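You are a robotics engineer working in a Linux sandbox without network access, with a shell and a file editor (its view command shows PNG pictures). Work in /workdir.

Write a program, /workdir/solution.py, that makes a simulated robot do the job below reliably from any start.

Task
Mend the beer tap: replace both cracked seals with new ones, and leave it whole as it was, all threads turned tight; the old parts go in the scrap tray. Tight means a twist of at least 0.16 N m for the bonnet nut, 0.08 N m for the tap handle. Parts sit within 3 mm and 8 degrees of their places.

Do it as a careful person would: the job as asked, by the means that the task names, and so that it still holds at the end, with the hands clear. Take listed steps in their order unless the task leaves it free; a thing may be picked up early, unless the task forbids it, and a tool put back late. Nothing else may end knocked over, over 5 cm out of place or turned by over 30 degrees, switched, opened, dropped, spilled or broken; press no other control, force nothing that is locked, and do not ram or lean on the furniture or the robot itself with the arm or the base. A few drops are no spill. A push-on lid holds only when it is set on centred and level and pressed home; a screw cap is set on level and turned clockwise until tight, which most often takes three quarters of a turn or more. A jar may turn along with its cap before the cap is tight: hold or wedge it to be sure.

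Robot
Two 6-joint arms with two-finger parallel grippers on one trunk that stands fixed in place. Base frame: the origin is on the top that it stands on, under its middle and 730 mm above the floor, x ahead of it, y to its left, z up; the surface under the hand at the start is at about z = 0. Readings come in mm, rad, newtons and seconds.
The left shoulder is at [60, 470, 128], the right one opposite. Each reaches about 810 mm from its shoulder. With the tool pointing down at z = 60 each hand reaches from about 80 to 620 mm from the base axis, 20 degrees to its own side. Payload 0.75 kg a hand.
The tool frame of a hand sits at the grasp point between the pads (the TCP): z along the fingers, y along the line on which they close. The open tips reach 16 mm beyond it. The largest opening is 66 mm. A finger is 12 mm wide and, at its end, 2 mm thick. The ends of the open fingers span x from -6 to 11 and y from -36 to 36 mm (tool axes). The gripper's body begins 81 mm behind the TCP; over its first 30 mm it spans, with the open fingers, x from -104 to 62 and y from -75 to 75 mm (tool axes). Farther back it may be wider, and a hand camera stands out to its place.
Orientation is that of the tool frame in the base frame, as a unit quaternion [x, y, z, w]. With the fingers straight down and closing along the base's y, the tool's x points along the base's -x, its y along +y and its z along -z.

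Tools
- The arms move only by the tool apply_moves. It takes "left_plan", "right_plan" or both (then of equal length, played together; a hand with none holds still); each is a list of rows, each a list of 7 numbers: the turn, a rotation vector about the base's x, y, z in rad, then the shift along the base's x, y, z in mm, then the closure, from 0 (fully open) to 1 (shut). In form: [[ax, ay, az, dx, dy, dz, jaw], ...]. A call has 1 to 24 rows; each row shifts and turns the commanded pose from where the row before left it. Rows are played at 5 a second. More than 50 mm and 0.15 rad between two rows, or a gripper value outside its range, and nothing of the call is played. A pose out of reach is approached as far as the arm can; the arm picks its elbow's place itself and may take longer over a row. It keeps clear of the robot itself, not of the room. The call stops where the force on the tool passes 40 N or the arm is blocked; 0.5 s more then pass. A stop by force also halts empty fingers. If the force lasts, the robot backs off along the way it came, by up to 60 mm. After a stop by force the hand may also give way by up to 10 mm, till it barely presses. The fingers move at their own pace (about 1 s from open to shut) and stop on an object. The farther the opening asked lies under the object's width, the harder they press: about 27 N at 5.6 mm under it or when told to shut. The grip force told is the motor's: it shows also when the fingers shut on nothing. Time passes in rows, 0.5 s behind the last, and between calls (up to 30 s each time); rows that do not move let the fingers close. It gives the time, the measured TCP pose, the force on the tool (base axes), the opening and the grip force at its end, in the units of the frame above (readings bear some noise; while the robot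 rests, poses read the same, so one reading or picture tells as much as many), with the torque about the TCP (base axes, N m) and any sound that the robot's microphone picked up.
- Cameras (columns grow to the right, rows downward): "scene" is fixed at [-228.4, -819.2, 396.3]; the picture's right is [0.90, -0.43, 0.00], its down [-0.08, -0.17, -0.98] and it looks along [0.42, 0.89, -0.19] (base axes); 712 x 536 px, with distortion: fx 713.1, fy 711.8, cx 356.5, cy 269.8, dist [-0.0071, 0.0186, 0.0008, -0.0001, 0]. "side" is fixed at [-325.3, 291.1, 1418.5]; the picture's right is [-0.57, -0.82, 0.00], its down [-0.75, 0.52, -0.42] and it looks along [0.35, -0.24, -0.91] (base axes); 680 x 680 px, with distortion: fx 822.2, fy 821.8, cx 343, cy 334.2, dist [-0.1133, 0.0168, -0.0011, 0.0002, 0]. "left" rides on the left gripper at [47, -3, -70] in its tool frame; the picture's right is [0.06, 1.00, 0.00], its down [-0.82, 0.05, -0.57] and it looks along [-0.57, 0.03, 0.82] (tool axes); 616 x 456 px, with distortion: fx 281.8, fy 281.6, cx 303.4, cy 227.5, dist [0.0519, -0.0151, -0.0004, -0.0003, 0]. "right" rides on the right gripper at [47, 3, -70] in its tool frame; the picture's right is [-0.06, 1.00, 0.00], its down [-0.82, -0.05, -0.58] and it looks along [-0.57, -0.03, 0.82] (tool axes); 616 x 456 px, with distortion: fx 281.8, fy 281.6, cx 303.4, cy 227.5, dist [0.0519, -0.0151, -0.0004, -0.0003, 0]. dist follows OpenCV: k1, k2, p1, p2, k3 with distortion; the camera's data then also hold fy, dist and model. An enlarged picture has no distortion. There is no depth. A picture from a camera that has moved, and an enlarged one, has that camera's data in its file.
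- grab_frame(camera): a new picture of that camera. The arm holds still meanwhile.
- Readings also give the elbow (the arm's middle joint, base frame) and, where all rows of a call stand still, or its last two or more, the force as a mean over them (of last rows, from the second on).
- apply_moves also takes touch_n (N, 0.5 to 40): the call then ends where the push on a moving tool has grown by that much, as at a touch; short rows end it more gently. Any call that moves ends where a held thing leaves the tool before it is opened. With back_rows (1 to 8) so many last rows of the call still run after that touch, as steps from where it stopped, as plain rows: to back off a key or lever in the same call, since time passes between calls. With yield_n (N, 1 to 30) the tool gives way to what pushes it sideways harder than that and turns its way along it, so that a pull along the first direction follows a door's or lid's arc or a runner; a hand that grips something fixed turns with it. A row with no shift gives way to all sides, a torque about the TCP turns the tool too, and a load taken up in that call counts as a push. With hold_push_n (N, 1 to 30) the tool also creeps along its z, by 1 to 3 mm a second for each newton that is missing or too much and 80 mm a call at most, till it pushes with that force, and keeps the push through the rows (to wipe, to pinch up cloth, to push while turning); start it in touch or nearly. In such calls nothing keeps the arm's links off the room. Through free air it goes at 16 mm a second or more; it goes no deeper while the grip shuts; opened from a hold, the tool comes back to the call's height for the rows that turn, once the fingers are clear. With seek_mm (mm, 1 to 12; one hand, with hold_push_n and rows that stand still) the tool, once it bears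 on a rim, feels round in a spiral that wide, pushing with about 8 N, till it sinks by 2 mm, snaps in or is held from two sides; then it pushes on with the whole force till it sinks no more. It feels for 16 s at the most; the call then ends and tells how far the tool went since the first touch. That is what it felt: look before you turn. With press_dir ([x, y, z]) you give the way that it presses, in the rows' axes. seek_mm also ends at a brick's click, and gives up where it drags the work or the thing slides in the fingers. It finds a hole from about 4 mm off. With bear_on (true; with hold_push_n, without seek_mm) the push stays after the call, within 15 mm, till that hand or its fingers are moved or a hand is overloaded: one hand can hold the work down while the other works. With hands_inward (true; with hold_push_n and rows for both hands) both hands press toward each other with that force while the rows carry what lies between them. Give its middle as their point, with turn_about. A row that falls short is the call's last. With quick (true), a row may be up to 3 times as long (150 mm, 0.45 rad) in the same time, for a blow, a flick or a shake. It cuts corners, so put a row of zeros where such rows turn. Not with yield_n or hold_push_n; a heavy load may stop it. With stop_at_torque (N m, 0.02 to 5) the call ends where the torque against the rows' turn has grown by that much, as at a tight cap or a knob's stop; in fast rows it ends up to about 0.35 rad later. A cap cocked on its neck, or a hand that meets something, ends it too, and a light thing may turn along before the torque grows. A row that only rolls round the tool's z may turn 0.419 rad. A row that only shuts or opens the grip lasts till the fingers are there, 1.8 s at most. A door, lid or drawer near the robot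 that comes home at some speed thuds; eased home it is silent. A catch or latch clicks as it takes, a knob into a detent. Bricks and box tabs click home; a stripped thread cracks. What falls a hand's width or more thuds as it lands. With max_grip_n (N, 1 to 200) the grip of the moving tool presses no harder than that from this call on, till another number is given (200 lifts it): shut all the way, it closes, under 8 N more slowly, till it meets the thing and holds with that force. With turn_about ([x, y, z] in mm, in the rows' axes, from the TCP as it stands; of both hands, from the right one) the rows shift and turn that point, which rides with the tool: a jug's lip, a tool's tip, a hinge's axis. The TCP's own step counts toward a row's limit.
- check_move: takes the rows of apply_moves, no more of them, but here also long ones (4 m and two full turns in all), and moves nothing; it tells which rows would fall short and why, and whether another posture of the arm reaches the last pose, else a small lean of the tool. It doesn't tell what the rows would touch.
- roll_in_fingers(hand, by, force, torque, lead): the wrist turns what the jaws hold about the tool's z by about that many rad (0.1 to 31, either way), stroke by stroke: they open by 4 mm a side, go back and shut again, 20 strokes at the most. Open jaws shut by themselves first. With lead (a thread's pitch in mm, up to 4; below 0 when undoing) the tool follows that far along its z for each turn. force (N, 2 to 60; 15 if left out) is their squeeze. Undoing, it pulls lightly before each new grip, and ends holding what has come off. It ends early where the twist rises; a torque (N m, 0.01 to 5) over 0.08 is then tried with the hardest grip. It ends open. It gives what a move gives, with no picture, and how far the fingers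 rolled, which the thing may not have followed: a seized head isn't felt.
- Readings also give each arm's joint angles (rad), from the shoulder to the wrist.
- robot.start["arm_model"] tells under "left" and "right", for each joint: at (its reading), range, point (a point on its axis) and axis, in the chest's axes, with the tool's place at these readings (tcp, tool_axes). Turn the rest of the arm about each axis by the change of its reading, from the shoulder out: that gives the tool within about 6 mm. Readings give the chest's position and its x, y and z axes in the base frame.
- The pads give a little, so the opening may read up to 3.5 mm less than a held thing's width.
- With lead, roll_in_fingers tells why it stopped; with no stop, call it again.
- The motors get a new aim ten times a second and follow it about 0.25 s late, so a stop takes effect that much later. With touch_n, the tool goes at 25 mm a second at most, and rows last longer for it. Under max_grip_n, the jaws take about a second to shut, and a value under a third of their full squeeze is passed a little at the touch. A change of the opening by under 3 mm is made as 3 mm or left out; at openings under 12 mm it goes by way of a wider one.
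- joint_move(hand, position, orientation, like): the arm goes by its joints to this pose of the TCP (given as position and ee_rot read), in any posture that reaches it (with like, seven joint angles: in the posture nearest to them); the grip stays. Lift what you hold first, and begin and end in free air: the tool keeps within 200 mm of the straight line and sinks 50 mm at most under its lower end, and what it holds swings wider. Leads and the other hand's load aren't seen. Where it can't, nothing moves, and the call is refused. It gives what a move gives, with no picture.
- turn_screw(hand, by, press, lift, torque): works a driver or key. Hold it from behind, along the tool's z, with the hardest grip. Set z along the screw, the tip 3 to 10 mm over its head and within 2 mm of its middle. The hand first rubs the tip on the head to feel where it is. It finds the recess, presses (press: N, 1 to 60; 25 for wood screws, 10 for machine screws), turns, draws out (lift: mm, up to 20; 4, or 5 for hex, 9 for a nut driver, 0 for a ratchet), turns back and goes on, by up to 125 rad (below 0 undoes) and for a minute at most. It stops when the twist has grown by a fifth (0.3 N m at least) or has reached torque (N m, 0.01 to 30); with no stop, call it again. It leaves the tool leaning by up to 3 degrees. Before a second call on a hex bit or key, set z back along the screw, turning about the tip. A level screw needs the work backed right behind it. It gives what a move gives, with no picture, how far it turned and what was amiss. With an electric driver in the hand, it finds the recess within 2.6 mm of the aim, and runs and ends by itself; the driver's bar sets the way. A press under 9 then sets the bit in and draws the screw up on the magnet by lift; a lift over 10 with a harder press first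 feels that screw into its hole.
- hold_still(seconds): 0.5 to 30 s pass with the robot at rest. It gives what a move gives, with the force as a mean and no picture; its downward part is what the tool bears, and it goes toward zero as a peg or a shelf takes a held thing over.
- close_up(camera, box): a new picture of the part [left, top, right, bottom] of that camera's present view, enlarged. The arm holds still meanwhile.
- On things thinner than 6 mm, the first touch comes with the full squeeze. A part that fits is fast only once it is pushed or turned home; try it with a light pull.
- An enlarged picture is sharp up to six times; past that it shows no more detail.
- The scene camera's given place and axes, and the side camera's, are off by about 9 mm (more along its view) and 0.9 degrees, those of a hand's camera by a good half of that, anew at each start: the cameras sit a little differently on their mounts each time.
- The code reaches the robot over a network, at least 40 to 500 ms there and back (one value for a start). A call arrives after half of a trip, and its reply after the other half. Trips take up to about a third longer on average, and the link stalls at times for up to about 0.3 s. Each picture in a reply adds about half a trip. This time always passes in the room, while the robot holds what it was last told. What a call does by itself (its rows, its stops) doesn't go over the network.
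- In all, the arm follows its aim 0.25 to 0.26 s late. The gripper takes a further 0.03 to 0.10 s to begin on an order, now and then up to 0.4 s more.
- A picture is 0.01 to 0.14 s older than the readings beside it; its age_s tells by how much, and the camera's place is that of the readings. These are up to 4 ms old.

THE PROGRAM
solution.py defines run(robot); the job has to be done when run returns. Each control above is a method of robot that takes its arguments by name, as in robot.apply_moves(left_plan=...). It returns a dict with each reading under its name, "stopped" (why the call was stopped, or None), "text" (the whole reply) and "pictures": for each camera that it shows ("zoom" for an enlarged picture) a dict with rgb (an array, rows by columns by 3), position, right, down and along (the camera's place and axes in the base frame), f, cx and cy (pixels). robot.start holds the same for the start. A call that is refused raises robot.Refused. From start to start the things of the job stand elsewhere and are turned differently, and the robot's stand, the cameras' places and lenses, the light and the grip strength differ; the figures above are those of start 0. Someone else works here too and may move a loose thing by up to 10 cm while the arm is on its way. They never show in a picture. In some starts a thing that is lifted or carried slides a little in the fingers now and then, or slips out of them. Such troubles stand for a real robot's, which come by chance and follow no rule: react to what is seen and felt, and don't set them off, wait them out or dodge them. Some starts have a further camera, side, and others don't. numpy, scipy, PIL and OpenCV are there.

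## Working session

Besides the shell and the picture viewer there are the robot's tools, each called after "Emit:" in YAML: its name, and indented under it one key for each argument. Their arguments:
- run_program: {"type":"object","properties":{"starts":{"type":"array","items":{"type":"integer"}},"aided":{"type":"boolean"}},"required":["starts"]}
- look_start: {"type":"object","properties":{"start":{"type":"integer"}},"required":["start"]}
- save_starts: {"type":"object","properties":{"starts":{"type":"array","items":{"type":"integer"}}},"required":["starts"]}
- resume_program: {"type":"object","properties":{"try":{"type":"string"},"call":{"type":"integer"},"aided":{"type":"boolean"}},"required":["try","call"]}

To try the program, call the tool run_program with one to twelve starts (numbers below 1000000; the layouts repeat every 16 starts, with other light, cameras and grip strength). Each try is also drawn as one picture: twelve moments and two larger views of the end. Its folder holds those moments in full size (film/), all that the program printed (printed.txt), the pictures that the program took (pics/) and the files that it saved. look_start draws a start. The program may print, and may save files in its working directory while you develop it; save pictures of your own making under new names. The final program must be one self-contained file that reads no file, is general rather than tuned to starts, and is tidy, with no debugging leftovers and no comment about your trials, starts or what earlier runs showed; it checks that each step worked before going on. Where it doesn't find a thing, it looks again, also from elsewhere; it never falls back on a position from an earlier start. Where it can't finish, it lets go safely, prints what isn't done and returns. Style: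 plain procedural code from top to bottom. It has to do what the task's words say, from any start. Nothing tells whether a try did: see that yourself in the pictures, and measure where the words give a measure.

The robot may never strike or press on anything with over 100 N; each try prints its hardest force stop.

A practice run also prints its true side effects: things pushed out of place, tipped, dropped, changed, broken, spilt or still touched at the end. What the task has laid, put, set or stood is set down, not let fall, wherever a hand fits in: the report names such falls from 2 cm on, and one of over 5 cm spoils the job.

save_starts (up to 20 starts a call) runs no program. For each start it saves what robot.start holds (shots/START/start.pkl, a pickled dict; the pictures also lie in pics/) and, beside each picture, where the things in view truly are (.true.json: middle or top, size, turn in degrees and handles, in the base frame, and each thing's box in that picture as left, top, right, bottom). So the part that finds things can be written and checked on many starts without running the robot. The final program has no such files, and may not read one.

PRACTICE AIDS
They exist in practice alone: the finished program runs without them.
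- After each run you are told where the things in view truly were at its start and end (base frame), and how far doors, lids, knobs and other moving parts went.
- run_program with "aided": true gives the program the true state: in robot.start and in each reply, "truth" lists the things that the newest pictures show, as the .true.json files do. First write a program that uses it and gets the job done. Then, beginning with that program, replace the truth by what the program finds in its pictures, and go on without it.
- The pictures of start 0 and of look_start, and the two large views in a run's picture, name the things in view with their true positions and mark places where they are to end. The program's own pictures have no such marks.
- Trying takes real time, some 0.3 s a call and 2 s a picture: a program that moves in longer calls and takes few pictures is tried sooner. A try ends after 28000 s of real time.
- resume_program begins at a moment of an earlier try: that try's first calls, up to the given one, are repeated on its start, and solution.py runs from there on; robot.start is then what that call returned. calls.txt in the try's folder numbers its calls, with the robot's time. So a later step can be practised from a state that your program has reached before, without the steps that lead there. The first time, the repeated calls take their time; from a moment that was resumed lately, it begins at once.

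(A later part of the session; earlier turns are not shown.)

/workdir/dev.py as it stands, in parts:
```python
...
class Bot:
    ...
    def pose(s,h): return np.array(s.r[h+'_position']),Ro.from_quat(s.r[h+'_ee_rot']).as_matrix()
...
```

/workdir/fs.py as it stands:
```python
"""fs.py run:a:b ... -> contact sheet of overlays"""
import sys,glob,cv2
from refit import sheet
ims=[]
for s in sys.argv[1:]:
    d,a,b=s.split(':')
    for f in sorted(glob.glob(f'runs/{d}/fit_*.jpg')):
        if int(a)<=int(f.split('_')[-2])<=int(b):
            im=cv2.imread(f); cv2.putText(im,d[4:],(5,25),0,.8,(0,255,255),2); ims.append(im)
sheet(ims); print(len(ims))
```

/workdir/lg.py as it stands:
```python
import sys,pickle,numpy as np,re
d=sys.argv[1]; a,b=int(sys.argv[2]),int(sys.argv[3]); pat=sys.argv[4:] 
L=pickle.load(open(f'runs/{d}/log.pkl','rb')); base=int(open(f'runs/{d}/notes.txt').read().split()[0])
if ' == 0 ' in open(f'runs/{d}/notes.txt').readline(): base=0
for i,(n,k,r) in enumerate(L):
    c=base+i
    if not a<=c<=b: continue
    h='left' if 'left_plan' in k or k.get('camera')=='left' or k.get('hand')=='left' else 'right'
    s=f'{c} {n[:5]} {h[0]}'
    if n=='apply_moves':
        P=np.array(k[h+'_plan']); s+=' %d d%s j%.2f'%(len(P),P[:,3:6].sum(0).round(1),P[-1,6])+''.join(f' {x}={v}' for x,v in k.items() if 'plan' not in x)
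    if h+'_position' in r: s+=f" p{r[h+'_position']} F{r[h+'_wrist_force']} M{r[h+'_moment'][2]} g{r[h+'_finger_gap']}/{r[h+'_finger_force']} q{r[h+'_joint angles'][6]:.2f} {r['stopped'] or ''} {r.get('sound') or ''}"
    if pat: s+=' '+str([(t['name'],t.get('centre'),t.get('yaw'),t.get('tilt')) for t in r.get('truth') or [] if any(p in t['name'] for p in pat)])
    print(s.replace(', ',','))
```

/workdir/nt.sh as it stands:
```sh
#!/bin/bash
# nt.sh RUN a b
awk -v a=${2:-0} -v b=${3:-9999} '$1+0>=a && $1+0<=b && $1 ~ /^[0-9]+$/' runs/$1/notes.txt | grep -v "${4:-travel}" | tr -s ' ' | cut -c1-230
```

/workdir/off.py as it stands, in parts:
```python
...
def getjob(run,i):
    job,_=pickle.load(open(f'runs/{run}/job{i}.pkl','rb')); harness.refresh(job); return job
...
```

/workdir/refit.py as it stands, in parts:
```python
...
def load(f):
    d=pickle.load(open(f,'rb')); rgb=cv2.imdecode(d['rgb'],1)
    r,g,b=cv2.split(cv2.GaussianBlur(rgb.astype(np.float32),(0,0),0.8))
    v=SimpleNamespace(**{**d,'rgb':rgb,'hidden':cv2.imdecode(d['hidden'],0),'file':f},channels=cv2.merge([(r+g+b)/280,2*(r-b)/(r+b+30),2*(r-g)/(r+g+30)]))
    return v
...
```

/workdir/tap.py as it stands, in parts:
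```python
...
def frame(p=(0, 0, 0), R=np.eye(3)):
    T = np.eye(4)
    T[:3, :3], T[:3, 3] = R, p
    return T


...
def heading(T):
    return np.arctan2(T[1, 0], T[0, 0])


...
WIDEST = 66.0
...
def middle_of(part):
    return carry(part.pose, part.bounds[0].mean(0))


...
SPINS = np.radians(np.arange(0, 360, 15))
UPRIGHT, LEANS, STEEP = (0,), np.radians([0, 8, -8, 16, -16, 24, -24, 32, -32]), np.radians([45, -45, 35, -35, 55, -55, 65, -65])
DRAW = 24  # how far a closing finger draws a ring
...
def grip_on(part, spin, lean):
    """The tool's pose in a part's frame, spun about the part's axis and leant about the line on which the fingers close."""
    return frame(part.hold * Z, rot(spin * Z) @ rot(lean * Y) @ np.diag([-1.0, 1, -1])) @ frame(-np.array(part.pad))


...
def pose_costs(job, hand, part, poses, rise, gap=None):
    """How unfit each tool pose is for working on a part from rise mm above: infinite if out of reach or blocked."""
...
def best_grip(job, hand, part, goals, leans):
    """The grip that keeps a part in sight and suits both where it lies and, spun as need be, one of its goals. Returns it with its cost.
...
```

```bash
cd /workdir && python lg.py 068_start51 431 470 seal washer | cut -c1-330; python fs.py 068_start51:433:468
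```

```text
431 close l [('new seal',[176.0,0.0,93.0],128.0,0),('new seal',[81.0,6.0,5.0],-64.0,0)]
432 apply l 2 d[0. 0. 0.] j0.00 max_grip_n=200 p[182.0,11.1,193.5] F[0.1,0.1,-6.6] M0.01 g65.4/0.0 q2.81   [('new seal',[176.0,0.0,93.0],128.0,0),('new seal',[81.0,6.0,5.0],-64.0,0)]
433 apply l 21 d[ -89.1   40.4 -137. ] j0.00 p[91.9,53.5,71.7] F[-0.2,-1.6,4.9] M0.12 g65.4/0.1 q1.59   [('new seal',[176.0,0.0,93.0],128.0,0),('new seal',[81.0,6.0,5.0],-64.0,0)]
434 hold_ r p[219.0,-357.8,190.3] F[0.1,0.0,-0.1] M-0.02 g37.2/0.0 q0.61   [('new seal',[176.0,0.0,93.0],128.0,0),('new seal',[81.0,6.0,5.0],-64.0,0)]
435 close l [('new seal',[176.0,0.0,93.0],128.0,0),('new seal',[81.0,6.0,5.0],-64.0,0)]
436 hold_ r p[219.0,-357.8,190.4] F[-0.4,0.9,-0.5] M0.02 g37.2/0.0 q0.61   [('new seal',[176.0,0.0,93.0],128.0,0),('new seal',[81.0,6.0,5.0],-64.0,0)]
437 close l [('new seal',[176.0,0.0,93.0],128.0,0),('new seal',[81.0,6.0,5.0],-64.0,0)]
438 apply l 2 d[0. 0. 0.] j0.00 max_grip_n=200 p[91.8,53.9,70.9] F[0.4,-0.2,4.2] M0.11 g65.4/0.0 q1.59   [('new seal',[176.0,0.0,93.0],128.0,0),('new seal',[81.0,6.0,5.0],-64.0,0)]
439 apply l 2 d[-3.2 -3.3  0.4] j0.00 p[89.7,52.8,67.4] F[0.0,12.1,-0.8] M-0.02 g65.4/0.1 q1.62   [('new seal',[176.0,0.0,93.0],128.0,0),('new seal',[81.0,6.0,5.0],-64.0,0)]
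440 apply l 7 d[  0.    0.  -25.3] j0.00 p[88.3,49.9,44.4] F[-0.7,-1.3,4.0] M0.11 g65.4/0.0 q1.64   [('new seal',[176.0,0.0,93.0],128.0,0),('new seal',[81.0,6.0,5.0],-64.0,0)]
441 apply l 9 d[ 0.4 -1.  -6.9] j0.00 p[88.8,49.1,38.6] F[-0.1,-1.7,5.1] M-0.01 g65.4/0.0 q1.63   [('new seal',[176.0,0.0,93.0],128.0,0),('new seal',[81.0,6.0,5.0],-64.0,0)]
442 hold_ r p[219.0,-357.8,190.4] F[0.2,0.9,0.6] M-0.01 g37.2/0.0 q0.61   [('new seal',[176.0,0.0,93.0],128.0,0),('new seal',[81.0,6.0,5.0],-64.0,0)]
443 close l [('new seal',[176.0,0.0,93.0],128.0,0),('new seal',[81.0,6.0,5.0],-64.0,0)]
444 apply l 9 d[ 1.  -0.6 -0.9] j0.00 p[90.3,48.1,37.4] F[-0.5,-0.8,5.3] M0.04 g65.4/0.0 q1.61   [('new seal',[176.0,0.0,93.0],128.0,0),('new seal',[81.0,6.0,5.0],-64.0,0)]
445 apply l 2 d[-0.2 -0.1 -3.4] j0.00 p[89.4,49.0,31.6] F[0.3,1.4,2.0] M-0.02 g65.4/0.1 q1.62   [('new seal',[176.0,0.0,93.0],128.0,0),('new seal',[81.0,6.0,5.0],-64.0,0)]
446 apply l 2 d[ 0.   0.  -1.5] j0.00 p[89.2,48.7,31.5] F[-1.2,-0.1,3.1] M0.02 g65.4/0.0 q1.62   [('new seal',[176.0,0.0,93.0],128.0,0),('new seal',[81.0,6.0,5.0],-64.0,0)]
447 apply l 2 d[ 0.   0.  -1.5] j0.00 p[89.3,48.4,30.9] F[-1.1,-2.0,4.1] M0.04 g65.4/0.1 q1.62   [('new seal',[176.0,0.0,93.0],128.0,0),('new seal',[81.0,6.0,5.0],-64.0,0)]
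448 apply l 2 d[ 0.   0.  -1.5] j0.00 p[89.0,49.2,29.5] F[-0.5,-2.9,4.2] M0.06 g65.4/0.1 q1.62   [('new seal',[176.0,0.0,93.0],128.0,0),('new seal',[81.0,6.0,5.0],-64.0,0)]
449 apply l 2 d[ 0.   0.  -1.5] j0.00 p[89.2,49.2,29.3] F[-1.2,-1.7,5.0] M0.04 g65.4/0.1 q1.62   [('new seal',[176.0,0.0,93.0],128.0,0),('new seal',[81.0,6.0,5.0],-64.0,0)]
450 apply l 2 d[ 0.   0.  -1.5] j0.00 p[89.1,49.3,26.1] F[0.3,1.4,5.1] M0.05 g65.4/0.0 q1.62   [('new seal',[176.0,0.0,93.0],128.0,0),('new seal',[81.0,6.0,5.0],-64.0,0)]
451 apply l 2 d[0. 0. 0.] j0.82 max_grip_n=200 p[89.8,45.8,27.3] F[-0.8,-4.2,3.3] M-0.01 g12.2/1.1 q1.62   [('new seal',[176.0,0.0,93.0],128.0,0),('new seal',[80.0,27.0,12.0],-41.0,39)]
452 apply l 2 d[0. 0. 0.] j0.74 max_grip_n=200 p[89.8,46.6,26.6] F[1.2,-3.8,4.6] M0.01 g17.1/0.8 q1.62   [('new seal',[176.0,0.0,93.0],128.0,0),('new seal',[80.0,24.0,10.0],-44.0,27)]
453 apply l 7 d[ 0.   0.  51.1] j0.74 p[89.8,52.4,63.4] F[0.3,-1.0,-7.3] M-0.07 g17.1/0.1 q1.60   [('new seal',[176.0,0.0,93.0],128.0,0),('new seal',[80.0,31.0,47.0],-43.0,34)]
454 apply l 2 d[0. 0. 0.] j0.00 max_grip_n=200 p[90.1,51.5,65.5] F[-0.8,0.3,-6.2] M-0.05 g66.1/0.0 q1.60   [('new seal',[176.0,0.0,93.0],128.0,0),('new seal',[81.0,6.0,48.0],-42.0,34)]
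455 hold_ r p[218.9,-357.8,190.5] F[0.2,0.7,0.5] M0.02 g37.2/0.0 q0.61   [('new seal',[176.0,0.0,93.0],128.0,0),('new seal',[81.0,5.0,49.0],-42.0,34)]
456 close l [('new seal',[176.0,0.0,93.0],128.0,0),('new seal',[81.0,5.0,49.0],-42.0,34)]
457 hold_ r p[218.9,-357.8,190.5] F[-0.3,0.1,-0.9] M-0.02 g37.2/0.1 q0.61   [('new seal',[176.0,0.0,93.0],128.0,0),('new seal',[81.0,5.0,49.0],-42.0,34)]
458 close l [('new seal',[176.0,0.0,93.0],128.0,0),('new seal',[81.0,5.0,49.0],-42.0,34)]
459 apply l 2 d[0. 0. 0.] j0.24 max_grip_n=200 p[90.1,50.6,67.5] F[0.5,-5.9,-1.8] M0.09 g50.2/0.2 q1.60   [('new seal',[176.0,0.0,93.0],128.0,0),('new seal',[81.0,12.0,51.0],-42.0,34)]
460 apply l 2 d[0. 0. 0.] j0.06 max_grip_n=200 p[89.9,50.6,67.7] F[-0.3,0.3,-5.1] M-0.12 g61.9/0.1 q1.60   [('new seal',[176.0,0.0,93.0],128.0,0),('new seal',[81.0,6.0,51.0],-42.0,34)]
461 apply l 4 d[ 0.   2.7 41.7] j0.06 p[90.0,53.7,105.4] F[0.8,-1.8,-7.0] M-0.1 g61.9/0.1 q1.57   [('new seal',[176.0,0.0,93.0],128.0,0),('new seal',[81.0,10.0,87.0],-43.0,33)]
462 apply l 2 d[0. 0. 0.] j0.00 max_grip_n=200 p[90.1,54.1,105.9] F[-0.2,-0.8,-7.2] M-0.05 g66.1/0.1 q1.57   [('new seal',[176.0,0.0,93.0],128.0,0),('new seal',[81.0,8.0,88.0],-43.0,32)]
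463 apply l 9 d[ 18.1 -54.9   0.9] j0.00 p[107.3,-4.3,120.8] F[0.8,-1.4,4.7] M-0.02 g66.1/0.1 q1.45   [('new seal',[176.0,0.0,93.0],128.0,0),('new seal',[97.0,-51.0,105.0],-40.0,35)]
464 hold_ r p[218.9,-357.9,190.5] F[0.2,0.4,1.2] M0.01 g37.2/0.0 q0.61   [('new seal',[176.0,0.0,93.0],128.0,0),('new seal',[97.0,-51.0,104.0],-40.0,35)]
465 close l [('new seal',[176.0,0.0,93.0],128.0,0),('new seal',[97.0,-51.0,104.0],-40.0,35)]
466 hold_ r p[218.9,-357.9,190.5] F[0.2,0.4,0.0] M0.0 g37.2/0.1 q0.61   [('new seal',[176.0,0.0,93.0],128.0,0),('new seal',[97.0,-51.0,104.0],-40.0,35)]
467 close l [('new seal',[176.0,0.0,93.0],128.0,0),('new seal',[97.0,-51.0,104.0],-40.0,35)]
468 apply l 13 d[-54.2 169.8 220.6] j0.00 p[56.0,163.7,332.8] F[0.9,-1.4,-6.2] M0.0 g66.1/0.0 q1.55   [('new seal',[176.0,0.0,93.0],128.0,0),('new seal',[-190.0,-281.0,-688.0],130.0,94)]
469 hold_ r p[218.9,-357.9,190.6] F[-0.4,-0.6,0.8] M-0.04 g37.2/0.1 q0.61   [('new seal',[176.0,0.0,93.0],128.0,0),('new seal',[133.0,-521.0,-722.0],86.0,166)]
470 close l [('new seal',[176.0,0.0,93.0],128.0,0),('new seal',[133.0,-521.0,-722.0],87.0,165),('cracked seal',[183.0,-257.0,9.0],-73.0,0)]
7
```

View /workdir/tmp/m.png

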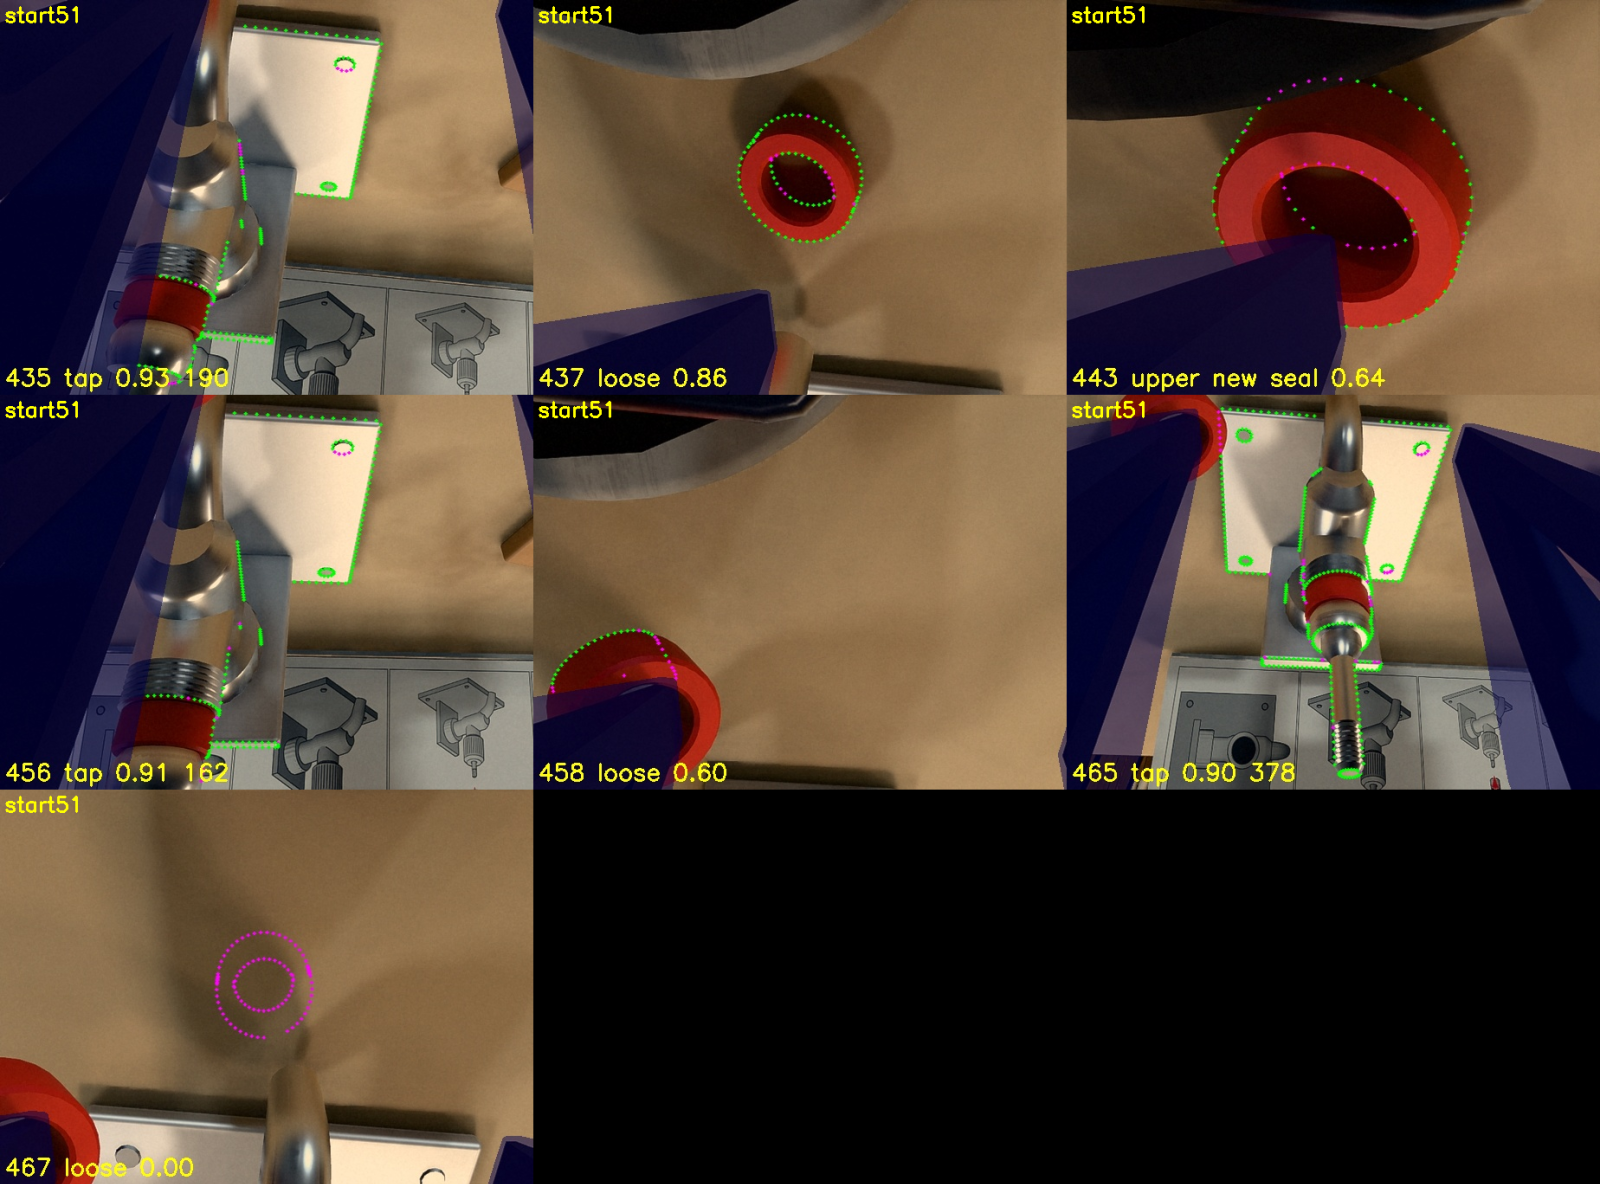

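```bash
cd /workdir && cat off.py; for r in $(grep -l HOOK runs/0[56]*/notes.txt | cut -d/ -f2); do for n in $(grep HOOK runs/$r/notes.txt | awk '{print $1}'); do echo "== $r $n $(grep -A1 -m1 "^$n HOOK" runs/$r/notes.txt | tail -1)"; python lg.py $r $n $((n+32)) 'new seal' | grep -A3 'j0.82' | sed 's/.*q[-0-9.]* //' | cut -c1-140; done; done 2>&1 | head -120
```

```text
import pickle,harness,tap,numpy as np
from tap import *
np.set_printoptions(precision=1,suppress=True,linewidth=200)
def getjob(run,i):
    job,_=pickle.load(open(f'runs/{run}/job{i}.pkl','rb')); harness.refresh(job); return job
def blockers(job,T,gap,skip=()):
    P=carry(T,gripper_points(gap)); o={'table':5*P[:,2].min()}
    for t in [job.tap,job.leaflet,job.tray,job.block,job.robot_body]+job.parts:
        if t not in skip:
            for k,b in enumerate(t.bounds): o[t.name+str(k)]=box_distance(b,carry(inv(t.pose),P)).min()
    return [(k,round(float(v),1)) for k,v in sorted(o.items(),key=lambda x:x[1])[:3]]
== 051_start3 342 343    grip 24.90 [-0.0 -8.0 0.0 -0.0]
== 054_start1 318 319 TROUBLE the left hand can't get at the upper new seal
== 054_start1 325 326    grip 22.17 [4.1 15.5 -0.0 -15.0]
== 054_start3 346 347 TROUBLE the left hand can't get at the upper new seal
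== 054_start3 353 354    grip 18.63 [-0.0 -0.0 0.0 -180.0]
== 057_start3 489 490    grip 7.42 [0.0 0.0 -0.0 -195.0]
== 061_start3 489 490    grip 10.78 [0.0 -8.0 0.0 -0.0]
  [('new seal',[175.0,0.0,93.0],129.0,0),('new seal',[81.0,30.0,5.0],-48.0,0)]
  [('new seal',[175.0,0.0,93.0],129.0,0),('new seal',[81.0,30.0,5.0],-49.0,0)]
  [('new seal',[175.0,0.0,93.0],129.0,0),('new seal',[81.0,33.0,5.0],-49.0,0)]
  [('new seal',[175.0,0.0,93.0],129.0,0),('new seal',[81.0,33.0,5.0],-49.0,0)]
== 066_start19 465 466 TROUBLE the left hand can't get at the upper new seal
== 066_start19 474 475    grip 12.29 [-20.8 12.0 0.0 60.0]
== 066_start19 484 485    grip 11.73 [-20.8 12.0 0.0 60.0]
== 066_start19 494 495    grip 11.69 [-20.8 12.0 0.0 60.0]
== 066_start19 504 505    grip 11.75 [-20.8 12.0 0.0 60.0]
== 066_start19 514 515    grip 11.42 [-20.8 12.0 0.0 60.0]
== 067_start19 419 420    grip 6.87 [-0.0 -0.0 0.0 -180.0]
== 067_start19 431 432    grip 10.41 [0.0 -8.0 0.0 0.0]
  [('new seal',[175.0,0.0,93.0],-23.0,0),('new seal',[82.0,9.0,5.0],-59.0,0)]
  [('new seal',[175.0,0.0,93.0],-23.0,0),('new seal',[82.0,9.0,5.0],-59.0,0)]
== 067_start19 469 470    grip 10.83 [-20.8 12.0 0.0 60.0]
== 067_start19 495 496    grip 13.33 [-20.8 12.0 0.0 60.0]
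== 067_start19 505 506    grip 14.79 [-20.8 12.0 0.0 60.0]
== 067_start19 515 516    grip 17.08 [-20.8 12.0 0.0 60.0]
== 067_start19 525 526    grip 18.83 [-20.8 12.0 0.0 60.0]
== 067_start35 442 443    grip 10.92 [-0.0 -8.0 0.0 0.0]
  [('new seal',[176.0,0.0,93.0],128.0,0),('new seal',[80.0,31.0,5.0],-45.0,0)]
  [('new seal',[176.0,0.0,93.0],128.0,0),('new seal',[80.0,30.0,5.0],-46.0,0)]
  [('new seal',[176.0,0.0,93.0],128.0,0),('new seal',[80.0,33.0,5.0],-43.0,0)]
  [('new seal',[176.0,0.0,93.0],128.0,0),('new seal',[80.0,33.0,5.0],-43.0,0)]
== 068_start19 518 519    grip 7.33 [0.0 -0.0 0.0 -180.0]
  [('new seal',[176.0,0.0,93.0],66.0,0),('new seal',[80.0,29.0,5.0],-47.0,0)]
  [('new seal',[176.0,0.0,93.0],66.0,0),('new seal',[80.0,29.0,5.0],-48.0,0)]
  [('new seal',[176.0,0.0,93.0],66.0,0),('new seal',[81.0,37.0,5.0],-45.0,0)]
  [('new seal',[176.0,0.0,93.0],66.0,0),('new seal',[81.0,37.0,5.0],-45.0,0)]
== 068_start41 426 427 TROUBLE the left hand can't get at the upper new seal
== 068_start51 431 432    grip 8.88 [-0.0 -8.0 0.0 0.0]
  [('new seal',[176.0,0.0,93.0],128.0,0),('new seal',[80.0,27.0,12.0],-41.0,39)]
  [('new seal',[176.0,0.0,93.0],128.0,0),('new seal',[80.0,24.0,10.0],-44.0,27)]
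  [('new seal',[176.0,0.0,93.0],128.0,0),('new seal',[80.0,31.0,47.0],-43.0,34)]
  [('new seal',[176.0,0.0,93.0],128.0,0),('new seal',[81.0,6.0,48.0],-42.0,34)]
```

```bash
cd /workdir && cat > tmp/h1.py <<'EOF'
from off import *
import sys
for run in ['068_start51','068_start19','067_start35','068_start41','068_start49']:
    job=getjob(run,7)
    for h in job.hands: h.parked=False
    print(run,[s.pose[:3,3] for s in job.new], job.tap.pose[:3,3], np.degrees(heading(job.tap.pose)))
    for s in job.new:
        print('  lever out',[round(best_grip(job,h,s,[],LEANS)[1],1) for h in job.hands])
    job=getjob(run,9)
    for h in job.hands: h.parked=False
    ring=job.new[1]
    print('  lever in',[round(best_grip(job,h,ring,[],LEANS)[1],1) for h in job.hands], ring.pose[:3,3])
    for off in (34,17,12):
        level = frame(middle_of(ring) - 1.0 * Z)
        o=[]
        for hand in job.hands:
            ways = [(level @ grip_on(ring, spin, lean), side * Y,spin,lean) for spin, lean, side in product(SPINS, LEANS[:7], (-1, 1))]
            costs = sum(pose_costs(job, hand, ring, [T @ frame((off + drawn) * way) for T, way,_,_ in ways], 45, WIDEST) / 2 for drawn in (0, DRAW))
            i=costs.argmin(); o.append((round(costs[i],1),np.degrees(ways[i][2:]),ways[i][1][1]))
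        print('  hook',off,o)
EOF
./py tmp/h1.py
```

```text
068_start51 [array([309.8,  70.6,  -0.6]), array([89.1, 19.6, -0.6])] [178.7  10.7   0. ] -1.5712863283723504
  lever out [np.float64(2.1), np.float64(4.8)]
  lever out [np.float64(10.2), np.float64(10.2)]
  lever in [inf, inf] [89.1 19.6 -0.6]
  hook 34 [(np.float64(8.9), array([ 0., -8.]), np.float64(1.0)), (np.float64(9.3), array([180.,   0.]), np.float64(-1.0))]
  hook 17 [(np.float64(inf), array([0., 0.]), np.float64(-1.0)), (np.float64(inf), array([0., 0.]), np.float64(-1.0))]
  hook 12 [(np.float64(inf), array([0., 0.]), np.float64(-1.0)), (np.float64(inf), array([0., 0.]), np.float64(-1.0))]
068_start19 [array([309.7,  70.7,  -0.6]), array([83.8, 18.9, -0.6])] [177.8  10.7   0. ] -1.1547568808694852
  lever out [np.float64(2.1), np.float64(4.7)]
  lever out [np.float64(9.1), np.float64(9.1)]
  lever in [inf, inf] [83.8 18.9 -0.6]
  hook 34 [(np.float64(7.3), array([180.,   0.]), np.float64(-1.0)), (np.float64(inf), array([0., 0.]), np.float64(-1.0))]
  hook 17 [(np.float64(inf), array([0., 0.]), np.float64(-1.0)), (np.float64(inf), array([0., 0.]), np.float64(-1.0))]
  hook 12 [(np.float64(inf), array([0., 0.]), np.float64(-1.0)), (np.float64(inf), array([0., 0.]), np.float64(-1.0))]
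067_start35 [array([308.9,  71.6,  -0.6]), array([89.2, 17.7, -0.6])] [178.3  10.    0. ] -1.2574937986433659
  lever out [np.float64(2.1), np.float64(4.8)]
  lever out [np.float64(9.7), np.float64(9.7)]
  lever in [inf, inf] [89.2 17.7 -0.6]
  hook 34 [(np.float64(10.9), array([ 0., -8.]), np.float64(1.0)), (np.float64(11.5), array([180.,   0.]), np.float64(-1.0))]
  hook 17 [(np.float64(inf), array([0., 0.]), np.float64(-1.0)), (np.float64(inf), array([0., 0.]), np.float64(-1.0))]
  hook 12 [(np.float64(inf), array([0., 0.]), np.float64(-1.0)), (np.float64(inf), array([0., 0.]), np.float64(-1.0))]
068_start41 [array([229.6,  90.7,  -0.6]), array([257.3, -20.2,  -0.6])] [172.9 -46.9   0. ] 0.7142056493199294
  lever out [np.float64(2.1), np.float64(4.5)]
  lever out [inf, inf]
  lever in [inf, inf] [257.3 -20.2  -0.6]
  hook 34 [(np.float64(inf), array([0., 0.]), np.float64(-1.0)), (np.float64(inf), array([0., 0.]), np.float64(-1.0))]
  hook 17 [(np.float64(inf), array([0., 0.]), np.float64(-1.0)), (np.float64(inf), array([0., 0.]), np.float64(-1.0))]
  hook 12 [(np.float64(inf), array([0., 0.]), np.float64(-1.0)), (np.float64(inf), array([0., 0.]), np.float64(-1.0))]
068_start49 [array([218.4, 105. ,  -0.6]), array([198.3, -14.7,   7.4])] [124.5   3.7   0. ] -1.8242666637446232
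  lever out [np.float64(2.1), np.float64(5.3)]
  lever out [np.float64(11.5), np.float64(11.5)]
  lever in [np.float64(11.5), np.float64(11.5)] [198.3 -14.7   7.4]
  hook 34 [(np.float64(7.8), array([ 0., 24.]), np.float64(1.0)), (np.float64(7.1), array([ 0., 24.]), np.float64(-1.0))]
  hook 17 [(np.float64(7.4), array([ 0., 24.]), np.float64(1.0)), (np.float64(7.4), array([ 0., 24.]), np.float64(1.0))]
  hook 12 [(np.float64(7.3), array([345.,  24.]), np.float64(1.0)), (np.float64(7.3), array([345.,  24.]), np.float64(1.0))]
```

```bash
cd /workdir && grep -h "left the tool" runs/06[3-8]*/notes.txt | wc -l; for f in $(grep -l "left the tool" runs/06[3-8]*/notes.txt); do r=$(echo $f | cut -d/ -f2); for n in $(grep "left the tool" $f | awk '{print $1}'); do echo "== $r $n"; python lg.py $r $((n-1)) $((n+1)) 'seal' | sed 's/F\[[^ ]*//; s/M[-0-9.]* //' | cut -c1-330; done; done 2>&1 | head -100
```

```text
3
== 065_start19 74
73 apply r 12 d[   2.2 -120.5  -95.3] j1.00 p[168.5,11.1,216.4]  g26.0/33.0 q1.38 stopped in row 3 (right hand): the force on the tool passed its limit at 40 N (the readings are from after the stop); the commanded pose is now the measured one  [('new seal',[317.0,185.0,5.0],43.0,0),('new seal',[81.0,6.0,5.0],-64.0,0)]
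74 apply r 8 d[-2.8 -6.1 60.8] j1.00 p[166.2,7.6,241.2]  g0.0/17.2 q1.38 stopped in row 5 (right hand): the held thing left the tool; the commanded pose is now the measured one  [('new seal',[317.0,185.0,5.0],43.0,0),('new seal',[81.0,6.0,5.0],-64.0,0)]
75 apply r 2 d[0. 0. 0.] j0.40 max_grip_n=200 p[166.6,8.2,238.7]  g39.1/0.0 q1.38   [('new seal',[317.0,185.0,5.0],43.0,0),('new seal',[81.0,6.0,5.0],-64.0,0)]
== 068_start49 325
324 apply r 1 d[0. 0. 0.] j0.68 p[211.3,103.6,18.9]  g21.4/2.8 q2.80   [('new seal',[215.0,105.0,5.0],69.0,0),('new seal',[203.0,-21.0,13.0],-179.0,0)]
325 apply r 7 d[-0.1 -0.5 54.3] j0.68 p[210.7,100.4,33.6]  g21.1/1.8 q2.82 stopped in row 4 (right hand): the held thing left the tool; the commanded pose is now the measured one  [('new seal',[214.0,101.0,20.0],69.0,2),('new seal',[203.0,-21.0,13.0],-179.0,0)]
326 apply r 2 d[0. 0. 0.] j0.50 max_grip_n=200 p[210.7,100.4,33.6]  g33.0/0.0 q2.82   [('new seal',[215.0,101.0,5.0],70.0,0),('new seal',[203.0,-21.0,13.0],-179.0,0)]
== 068_start51 373
372 apply r 2 d[ 0.   0.  -3.1] j0.68 p[175.3,12.1,107.7]  g21.7/2.8 q1.33   [('new seal',[174.0,0.0,97.0],129.0,2),('new seal',[81.0,6.0,5.0],-64.0,0)]
373 apply r 2 d[ 0.   0.  -1.5] j0.68 p[175.3,12.1,107.6]  g21.7/2.4 q1.33 stopped in row 1 (right hand): the held thing left the tool; the commanded pose is now the measured one  [('new seal',[174.0,1.0,97.0],129.0,2),('new seal',[81.0,6.0,5.0],-64.0,0)]
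374 apply r 2 d[0. 0. 0.] j0.49 max_grip_n=200 p[175.3,12.0,107.6]  g33.4/0.2 q1.33   [('new seal',[174.0,0.0,93.0],128.0,0),('new seal',[81.0,6.0,5.0],-64.0,0)]
```

```bash
cd /workdir && cat tmp/p1.py; ./py tmp/p1.py '068*' 2>&1 | tail -60
```

```text
import glob,re,pickle
for d in sorted(glob.glob('runs/068_*')):
    L=pickle.load(open(d+'/log.pkl','rb')); out=[]; cur=None
    for l in open(d+'/notes.txt'):
        w=l.split()
        if len(w)>2 and w[1]=='TAKE': cur=[w[3][0]+w[4][0] if len(w)>4 else '',w[2]]; z0=None
        if len(w)>2 and w[1]=='pinch':
            c=int(w[0]); z=L[c][2][cur[1]+'_position'][2]
            if z0 is None: z0=L[c-5][2][cur[1]+'_position'][2]; out.append('|'+cur[0])
            out.append('%s/%.1f(%+.0f)'%(w[3][:-1],float(w[4]),z-z0))
    print(d[5:],' '.join(out))
068_start19 |uc 23.9/17.7(-0) |ln 19.7/4.1(-2) 22.3/1.5(-2) |lc 21.6/2.7(-1) |lc 23.9/13.4(-1) |ln 20.8/1.7(-2) |un 21.0/2.4(-1)
068_start36 |uc 23.4/17.4(-1) |lc 20.2/7.2(-2) 22.4/1.4(-3) 22.1/1.6(-3) |lc 19.8/3.8(-0) 21.4/2.1(-2) |ln 19.8/3.2(-3) 21.8/0.3(-3) 20.2/2.6(-2) 22.4/0.7(-3) 21.4/1.2(-3) 21.1/1.7(-3) |un 21.8/2.0(-1)
068_start37 |uc 23.9/21.1(-1) |lc 23.9/21.4(-1) |ln 21.7/1.1(+0) 20.9/1.5(+0) |un 20.9/1.5(-2)
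068_start41 |uc 24.0/17.6(-0) |ln 21.7/1.9(-1) |lc 20.6/4.7(-2) |ln 20.4/2.5(-3) |un 21.5/1.5(-1)
068_start49 |uc 24.0/14.0(-1) |lc 21.9/2.4(-2) |ln 21.4/0.7(-2) 21.4/2.8(-2) |ln 21.8/1.5(-1) |un 20.4/2.1(-2)
068_start51 |uc 23.9/12.3(-2) |ln 21.7/2.7(-0) |lc 21.3/0.5(-2) 22.8/10.8(-2) |ln 21.7/2.7(-2)
068_start58 |uc 24.1/12.9(-1) |lc 21.6/1.8(+2) |ln 21.4/1.9(-4) 19.8/2.9(-4) 20.0/2.6(-4) 22.0/1.3(-4) |un 21.7/1.4(-1) |un 21.5/1.1(-1) |un 20.8/2.9(-1)
068_start59 |uc 24.1/18.5(+1) |lc 21.8/1.9(+1) |ln 20.5/2.6(+1) |un 20.8/2.1(-1)
```

```bash
cd /workdir && for x in "068_start19 318 337" "068_start36 272 300" "068_start58 280 305"; do set -- $x; echo "== $x"; ./nt.sh $1 $2 $3 'travel\|settled' | cut -c1-150; python lg.py $1 $2 $3 'cracked' | grep -v 'hold_\|close' | sed 's/F\[[^ ]*//; s/M[-0-9.]* //; s/max_grip_n=200//; s/cracked seal//g' | cut -c1-200; done
```

```text
== 068_start19 318 337
326 pinch 21.40 21.60 2.70
326 gap 21.60
329 in hand 0.00 7 [2.5 -0.0 18.6] [0.0 0.1 -0.0]
331 in hand 0.39 7 [2.5 -0.0 18.6] [0.0 0.1 -0.0]
334 TROUBLE the lower cracked seal isn't in the fingers
336 FIND lower cracked seal
318 apply r 8 d[ -0.5  -0.1 -10.6] j0.38 p[174.7,11.7,107.7]  g40.9/0.0 q1.38   [('',[175.0,-1.0,93.0],-101.0,0)]
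319 apply r 9 d[-0.4  0.1 -0.1] j0.38 p[173.4,11.1,105.1]  g40.9/0.1 q1.38   [('',[175.0,-1.0,93.0],-101.0,0)]
320 apply r 10 d[0.2 0.4 1.3] j0.38 p[174.5,11.8,106.6]  g40.9/0.1 q1.38   [('',[175.0,-1.0,93.0],-101.0,0)]
321 apply r 10 d[-0.3  0.1  0.4] j0.38 p[173.6,12.3,106.2]  g40.9/0.2 q1.38   [('',[175.0,-1.0,93.0],-101.0,0)]
322 apply r 2 d[0. 0. 0.] j0.50  p[174.2,12.4,105.9]  g33.0/0.1 q1.38   [('',[175.0,-1.0,93.0],-101.0,0)]
323 apply r 2 d[0. 0. 0.] j0.68  p[173.4,12.6,105.5]  g21.6/2.3 q1.38   [('',[175.0,0.0,93.0],-100.0,0)]
324 apply r 1 d[0. 0. 0.] j0.68 p[173.4,12.6,105.5]  g21.6/2.2 q1.38   [('',[175.0,0.0,93.0],-100.0,0)]
325 apply r 1 d[0. 0. 0.] j0.68 p[173.4,12.5,105.5]  g21.6/2.9 q1.38   [('',[175.0,0.0,93.0],-100.0,0)]
326 apply r 1 d[0. 0. 0.] j0.68 p[173.4,12.5,105.5]  g21.6/2.7 q1.38   [('',[175.0,0.0,93.0],-100.0,0)]
327 apply r 6 d[-0.3  0.4 46.8] j0.68 p[172.4,10.5,138.1]  g21.0/0.0 q1.38   [('',[175.0,0.0,93.0],-99.0,0)]
332 apply r 1 d[0. 0. 0.] j0.68 p[172.3,11.3,141.1]  g21.0/0.1 q1.38   [('',[175.0,0.0,93.0],-99.0,0)]
333 apply r 1 d[0. 0. 0.] j0.68 p[172.3,11.4,141.4]  g21.0/0.1 q1.38   [('',[175.0,0.0,93.0],-99.0,0)]
334 apply r 1 d[0. 0. 0.] j0.68 p[172.4,11.4,141.9]  g21.0/0.1 q1.38   [('',[175.0,0.0,93.0],-99.0,0)]
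335 apply r 2 d[0. 0. 0.] j0.50  p[172.4,11.6,143.0]  g33.0/0.0 q1.38   [('',[175.0,0.0,93.0],-99.0,0)]
336 apply r 4 d[-1.  -0.9 42. ] j0.50 p[172.6,11.3,193.8]  g33.0/0.0 q1.37   [('',[175.0,0.0,93.0],-99.0,0)]
337 apply r 2 d[0. 0. 0.] j0.00  p[172.6,11.5,193.9]  g65.9/0.0 q1.37   [('',[175.0,0.0,93.0],-99.0,0)]
== 068_start36 272 300
272 tap right 0.86 275 [0.1 0.3 0.2] [0.0 -0.1 -0.3]
274 part lower cracked seal 0.63 [0.2 0.0 -0.4] [0.1 -0.1 0.0]
280 pinch 21.40 20.20 7.20
285 pinch 21.90 22.40 1.40
290 pinch 21.40 22.10 1.60
290 gap 22.10
293 in hand 0.00 7 [2.0 0.0 17.5] [-0.0 0.1 0.0]
295 in hand 0.42 7 [2.0 0.0 17.5] [-0.0 0.1 0.0]
298 TROUBLE the lower cracked seal isn't in the fingers
300 FIND lower cracked seal
275 apply r 8 d[  0.    0.1 -11.2] j0.38 p[189.7,-56.9,105.5]  g41.3/0.0 q1.28   [('',[175.0,-51.0,93.0],-100.0,0)]
276 apply r 2 d[0. 0. 0.] j0.50  p[189.7,-57.2,105.1]  g33.3/0.0 q1.28   [('',[175.0,-51.0,93.0],-100.0,0)]
277 apply r 2 d[0. 0. 0.] j0.68  p[190.0,-56.2,103.6]  g20.2/7.1 q1.28   [('',[175.0,-50.0,93.0],-98.0,0)]
278 apply r 1 d[0. 0. 0.] j0.68 p[190.0,-56.1,103.6]  g20.2/6.7 q1.28   [('',[175.0,-50.0,93.0],-98.0,0)]
279 apply r 1 d[0. 0. 0.] j0.68 p[190.0,-56.1,103.5]  g20.2/7.1 q1.28   [('',[175.0,-50.0,93.0],-98.0,0)]
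280 apply r 1 d[0. 0. 0.] j0.68 p[189.9,-56.2,103.5]  g20.2/7.2 q1.28   [('',[175.0,-50.0,93.0],-98.0,0)]
281 apply r 2 d[0. 0. 0.] j0.50  p[189.5,-57.5,102.8]  g33.3/0.1 q1.28   [('',[175.0,-50.0,93.0],-98.0,0)]
282 apply r 2 d[0. 0. 0.] j0.67  p[189.5,-56.8,102.8]  g22.4/0.8 q1.28   [('',[175.0,-52.0,93.0],-98.0,0)]
283 apply r 1 d[0. 0. 0.] j0.67 p[189.5,-56.8,102.7]  g22.4/0.6 q1.28   [('',[175.0,-52.0,93.0],-98.0,0)]
284 apply r 1 d[0. 0. 0.] j0.67 p[189.5,-56.9,102.7]  g22.4/1.1 q1.28   [('',[175.0,-52.0,93.0],-97.0,0)]
285 apply r 1 d[0. 0. 0.] j0.67 p[189.4,-56.9,102.6]  g22.4/1.4 q1.28   [('',[175.0,-52.0,93.0],-97.0,0)]
286 apply r 2 d[0. 0. 0.] j0.50  p[189.4,-57.5,102.6]  g32.6/0.1 q1.28   [('',[175.0,-51.0,93.0],-97.0,0)]
287 apply r 2 d[0. 0. 0.] j0.68  p[189.2,-56.4,102.3]  g22.1/1.4 q1.28   [('',[175.0,-52.0,93.0],-97.0,0)]
288 apply r 1 d[0. 0. 0.] j0.68 p[189.2,-56.4,102.3]  g22.1/1.2 q1.28   [('',[175.0,-52.0,93.0],-97.0,0)]
289 apply r 1 d[0. 0. 0.] j0.68 p[189.2,-56.4,102.2]  g22.1/1.8 q1.28   [('',[175.0,-52.0,93.0],-97.0,0)]
290 apply r 1 d[0. 0. 0.] j0.68 p[189.1,-56.4,102.2]  g22.1/1.6 q1.28   [('',[175.0,-52.0,93.0],-96.0,0)]
291 apply r 6 d[-0.7  0.4 44.8] j0.68 p[187.9,-59.4,134.9]  g19.8/0.1 q1.27   [('',[175.0,-55.0,96.0],-96.0,15)]
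296 apply r 1 d[0. 0. 0.] j0.68 p[188.7,-59.1,137.5]  g19.8/0.1 q1.27   [('',[175.0,-55.0,96.0],-96.0,15)]
297 apply r 1 d[0. 0. 0.] j0.68 p[188.8,-59.1,137.8]  g19.8/0.0 q1.27   [('',[175.0,-55.0,96.0],-96.0,15)]
298 apply r 1 d[0. 0. 0.] j0.68 p[188.8,-58.6,137.9]  g19.8/0.0 q1.27   [('',[175.0,-55.0,96.0],-96.0,15)]
299 apply r 2 d[0. 0. 0.] j0.52  p[189.2,-58.6,138.3]  g32.0/0.0 q1.27   [('',[175.0,-55.0,96.0],-96.0,15)]
300 apply r 4 d[ 0.1 -2.2 40.3] j0.52 p[188.7,-59.1,176.8]  g32.0/0.1 q1.26   [('',[175.0,-55.0,96.0],-96.0,15)]
== 068_start58 280 305
280 in hand 0.70 7 [-2.2 -0.2 23.5] [0.1 -41.7 0.0]
280 SET DOWN right lower cracked seal [296.3 -184.7 7.0] 3
286 in hand 0.75 7 [-2.4 -0.2 27.9] [0.0 -19.3 0.0]
290 in hand 0.74 7 [-4.4 -0.3 26.6] [0.1 -36.8 0.0]
294 in hand 0.72 7 [-4.3 -0.2 26.5] [0.1 -36.8 0.0]
295 down 8 [0.1 -0.2 7.5] 0.00
296 down 5 [0.3 -0.2 4.6] 0.30
297 down 3.50 [0.1 -0.0 3.0] 0.80
298 down 2.00 [-0.0 0.0 0.9] 0.30
299 down 0.50 [-0.2 -0.1 0.3] 0.10
303 loose lower cracked seal 0.00 [291.3 -184.2 3.7] 0 0
303 TROUBLE the lower cracked seal isn't where it was put
305 FIND lower cracked seal
281 apply r 24 d[   7.9 -146.5  -61.2] j0.68 p[284.0,-97.9,98.2]  g21.5/1.0 q0.43   [('',[280.0,-112.0,80.0],31.0,20)]
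282 apply r 14 d[  4.  -73.2 -30.6] j0.68 p[288.3,-172.8,71.9]  g21.5/1.1 q-0.70   [('',[290.0,-193.0,57.0],95.0,34)]
283 apply r 9 d[0. 0. 0.] j0.68 p[288.1,-172.4,81.5]  g21.5/1.1 q-0.71   [('',[290.0,-192.0,67.0],95.0,34)]
284 apply r 8 d[ -0.2  -0.1 -10.3] j0.68 p[288.3,-173.7,71.2]  g21.5/1.7 q-0.70   [('',[290.0,-194.0,56.0],95.0,34)]
287 apply r 8 d[ 3.7 -5.2  6.7] j0.68 p[291.1,-178.4,69.7]  g21.5/1.2 q-0.89   [('',[291.0,-191.0,53.0],99.0,14)]
288 apply r 9 d[0. 0. 0.] j0.68 p[291.4,-177.8,77.8]  g21.5/1.5 q-0.89   [('',[291.0,-190.0,61.0],99.0,12)]
291 apply r 8 d[-2.9  4.2 -2.3] j0.68 p[287.3,-176.4,72.2]  g21.5/1.7 q-0.74   [('',[288.0,-195.0,57.0],97.0,30),('',[265.0,-135.0,9.0],-4.0,0)]
292 apply r 9 d[0. 0. 0.] j0.68 p[288.8,-173.1,76.1]  g21.5/1.5 q-0.74   [('',[290.0,-191.0,61.0],97.0,30),('',[265.0,-135.0,9.0],-4.0,0)]
295 apply r 9 d[ -0.   -0.4 -37.9] j0.68 p[288.7,-174.1,37.5]  g21.5/1.3 q-0.69   [('',[290.0,-193.0,22.0],96.0,30)]
296 apply r 2 d[-0.   0.1 -2.8] j0.68 p[288.9,-174.1,34.5]  g21.5/1.3 q-0.69   [('',[290.0,-193.0,20.0],97.0,30)]
297 apply r 2 d[ 0.   0.  -1.5] j0.68 p[288.7,-173.9,32.9]  g21.5/1.4 q-0.68   [('',[290.0,-193.0,18.0],96.0,30)]
298 apply r 2 d[ 0.   0.  -1.5] j0.68 p[288.6,-173.8,30.8]  g21.5/1.0 q-0.68   [('',[290.0,-193.0,16.0],96.0,30)]
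299 apply r 2 d[ 0.   0.  -1.5] j0.68 p[288.5,-174.0,30.3]  g21.5/1.0 q-0.68   [('',[290.0,-193.0,15.0],96.0,30)]
300 apply r 2 d[0. 0. 0.] j0.44  p[288.5,-174.0,29.8]  g37.4/0.0 q-0.68   [('',[291.0,-197.0,9.0],96.0,0)]
301 apply r 4 d[-0.2 -0.2 36.6] j0.44 p[286.8,-178.6,55.6]  g37.4/0.1 q-0.72   [('',[291.0,-197.0,9.0],96.0,0)]
304 apply r 2 d[0. 0. 0.] j0.25  p[287.1,-178.2,56.4]  g49.4/0.0 q-0.72   [('',[291.0,-197.0,9.0],96.0,0)]
305 apply r 4 d[-1.4 -4.2 40. ] j0.25 p[286.4,-181.3,94.9]  g49.4/0.1 q-0.79   [('',[291.0,-197.0,9.0],96.0,0)]
```

```bash
cd /workdir && cat > tmp/p2.py <<'EOF'
import glob,re,pickle,os
rows=[]
for d in sorted(glob.glob('runs/0[4-6]*')):
    if not os.path.exists(d+'/notes.txt'): continue
    try: L=pickle.load(open(d+'/log.pkl','rb'))
    except Exception: continue
    lines=[l.split() for l in open(d+'/notes.txt') if l[:1].isdigit()]
    if not lines: continue
    base=0 if lines[0][1:3]==['==','0'] else int(lines[0][0])
    cur=None
    for i,w in enumerate(lines):
        if len(w)>3 and w[1]=='TAKE': cur=(w[2],' '.join(w[3:]))
        if len(w)==3 and w[1]=='gap' and cur and 'seal' in cur[1]:
            c=int(w[0])-base
            try: r=L[c][2]; f=r[cur[0]+'_finger_force']
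            except Exception: continue
            res='?'
            for v in lines[i+1:]:
                if v[1]=='TROUBLE': res=' '.join(v[-5:]); break
                if v[1] in('TAKE','==','CENTRE'): res='ok'; break
            rows.append((cur[1],float(w[2]),f,res,d[5:]))
for name in ('lower cracked seal','upper cracked seal','new seal'):
    R=[r for r in rows if name in r[0]]
    print(name,len(R))
    for lo,hi in ((0,17),(17,19),(19,20),(20,20.7),(20.7,21.3),(21.3,21.7),(21.7,22.5),(22.5,30)):
        S=[r for r in R if lo<=r[1]<hi]
        if S: print('  ',lo,hi,len(S),'F %.1f'%(sum(r[2] for r in S)/len(S)),[(r[4],r[2],r[3][-22:]) for r in S if r[3] not in('ok','?')][:6], sum(r[3] not in('ok','?') for r in S))
EOF
./py tmp/p2.py
```

```text
lower cracked seal 67
   19 20 9 F 9.4 [('047_start6', 9.7, 'ped out of the fingers'), ('054_start1', 10.6, 'ped out of the fingers'), ('057_start3', 10.4, 'ped out of the fingers'), ('057_start3', 10.1, 'ped out of the fingers'), ('057_start3', 9.9, 'ped out of the fingers'), ('057_start7', 12.0, 'ped out of the fingers')] 8
   20 20.7 6 F 8.0 [('051_start3', 9.7, 'ped out of the fingers'), ('057_start13', 9.8, 'ped out of the fingers'), ('057_start2', 9.8, 'ped out of the fingers')] 3
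   20.7 21.3 2 F 1.6 [('066_start26', 0.1, "l isn't in the fingers")] 1
   21.3 21.7 3 F 2.2 [('068_start19', 2.7, "l isn't in the fingers"), ('068_start58', 1.8, "isn't where it was put")] 2
   21.7 22.5 4 F 5.0 [('054_start4', 14.0, 'ped out of the fingers'), ('068_start36', 1.6, "l isn't in the fingers")] 2
   22.5 30 43 F 11.9 [('054_start10', 11.1, "isn't where it was put")] 1
upper cracked seal 52
   22.5 30 52 F 11.2 [('051_start10', 10.0, 'cked seal to its place')] 1
new seal 129
   19 20 3 F 2.6 [] 0
   20 20.7 15 F 2.4 [('051_start0', 2.8, 'lined up with the tap'), ('054_start10', 2.1, 'lined up with the tap'), ('054_start3', 1.8, "seal isn't in its seat")] 3
   20.7 21.3 38 F 2.1 [('054_start3', 1.8, "seal isn't in its seat"), ('066_start16', 2.5, 'lined up with the tap'), ('066_start25', 2.5, 's now the measured one'), ('066_start26', 1.5, "l isn't in the fingers")] 4
   21.3 21.7 21 F 2.1 [('047_start6', 5.2, "l isn't in the fingers"), ('051_start3', 2.2, "seal isn't in its seat"), ('051_start9', 1.5, "l isn't in the fingers"), ('054_start3', 1.3, "seal isn't in its seat"), ('066_start17', 2.0, 'lined up with the tap'), ('067_start42', 1.9, "l isn't in the fingers")] 8
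   21.7 22.5 43 F 2.0 [('068_start51', 2.7, 'ped out of the fingers'), ('068_start58', 1.3, "l isn't in the fingers"), ('068_start58', 1.4, "l isn't in the fingers")] 3
   22.5 30 9 F 2.1 [('051_start3', 2.6, "seal isn't in its seat"), ('051_start3', 3.2, "seal isn't in its seat"), ('051_start3', 2.3, "seal isn't in its seat"), ('051_start3', 2.6, 'ped out of the fingers')] 4
```

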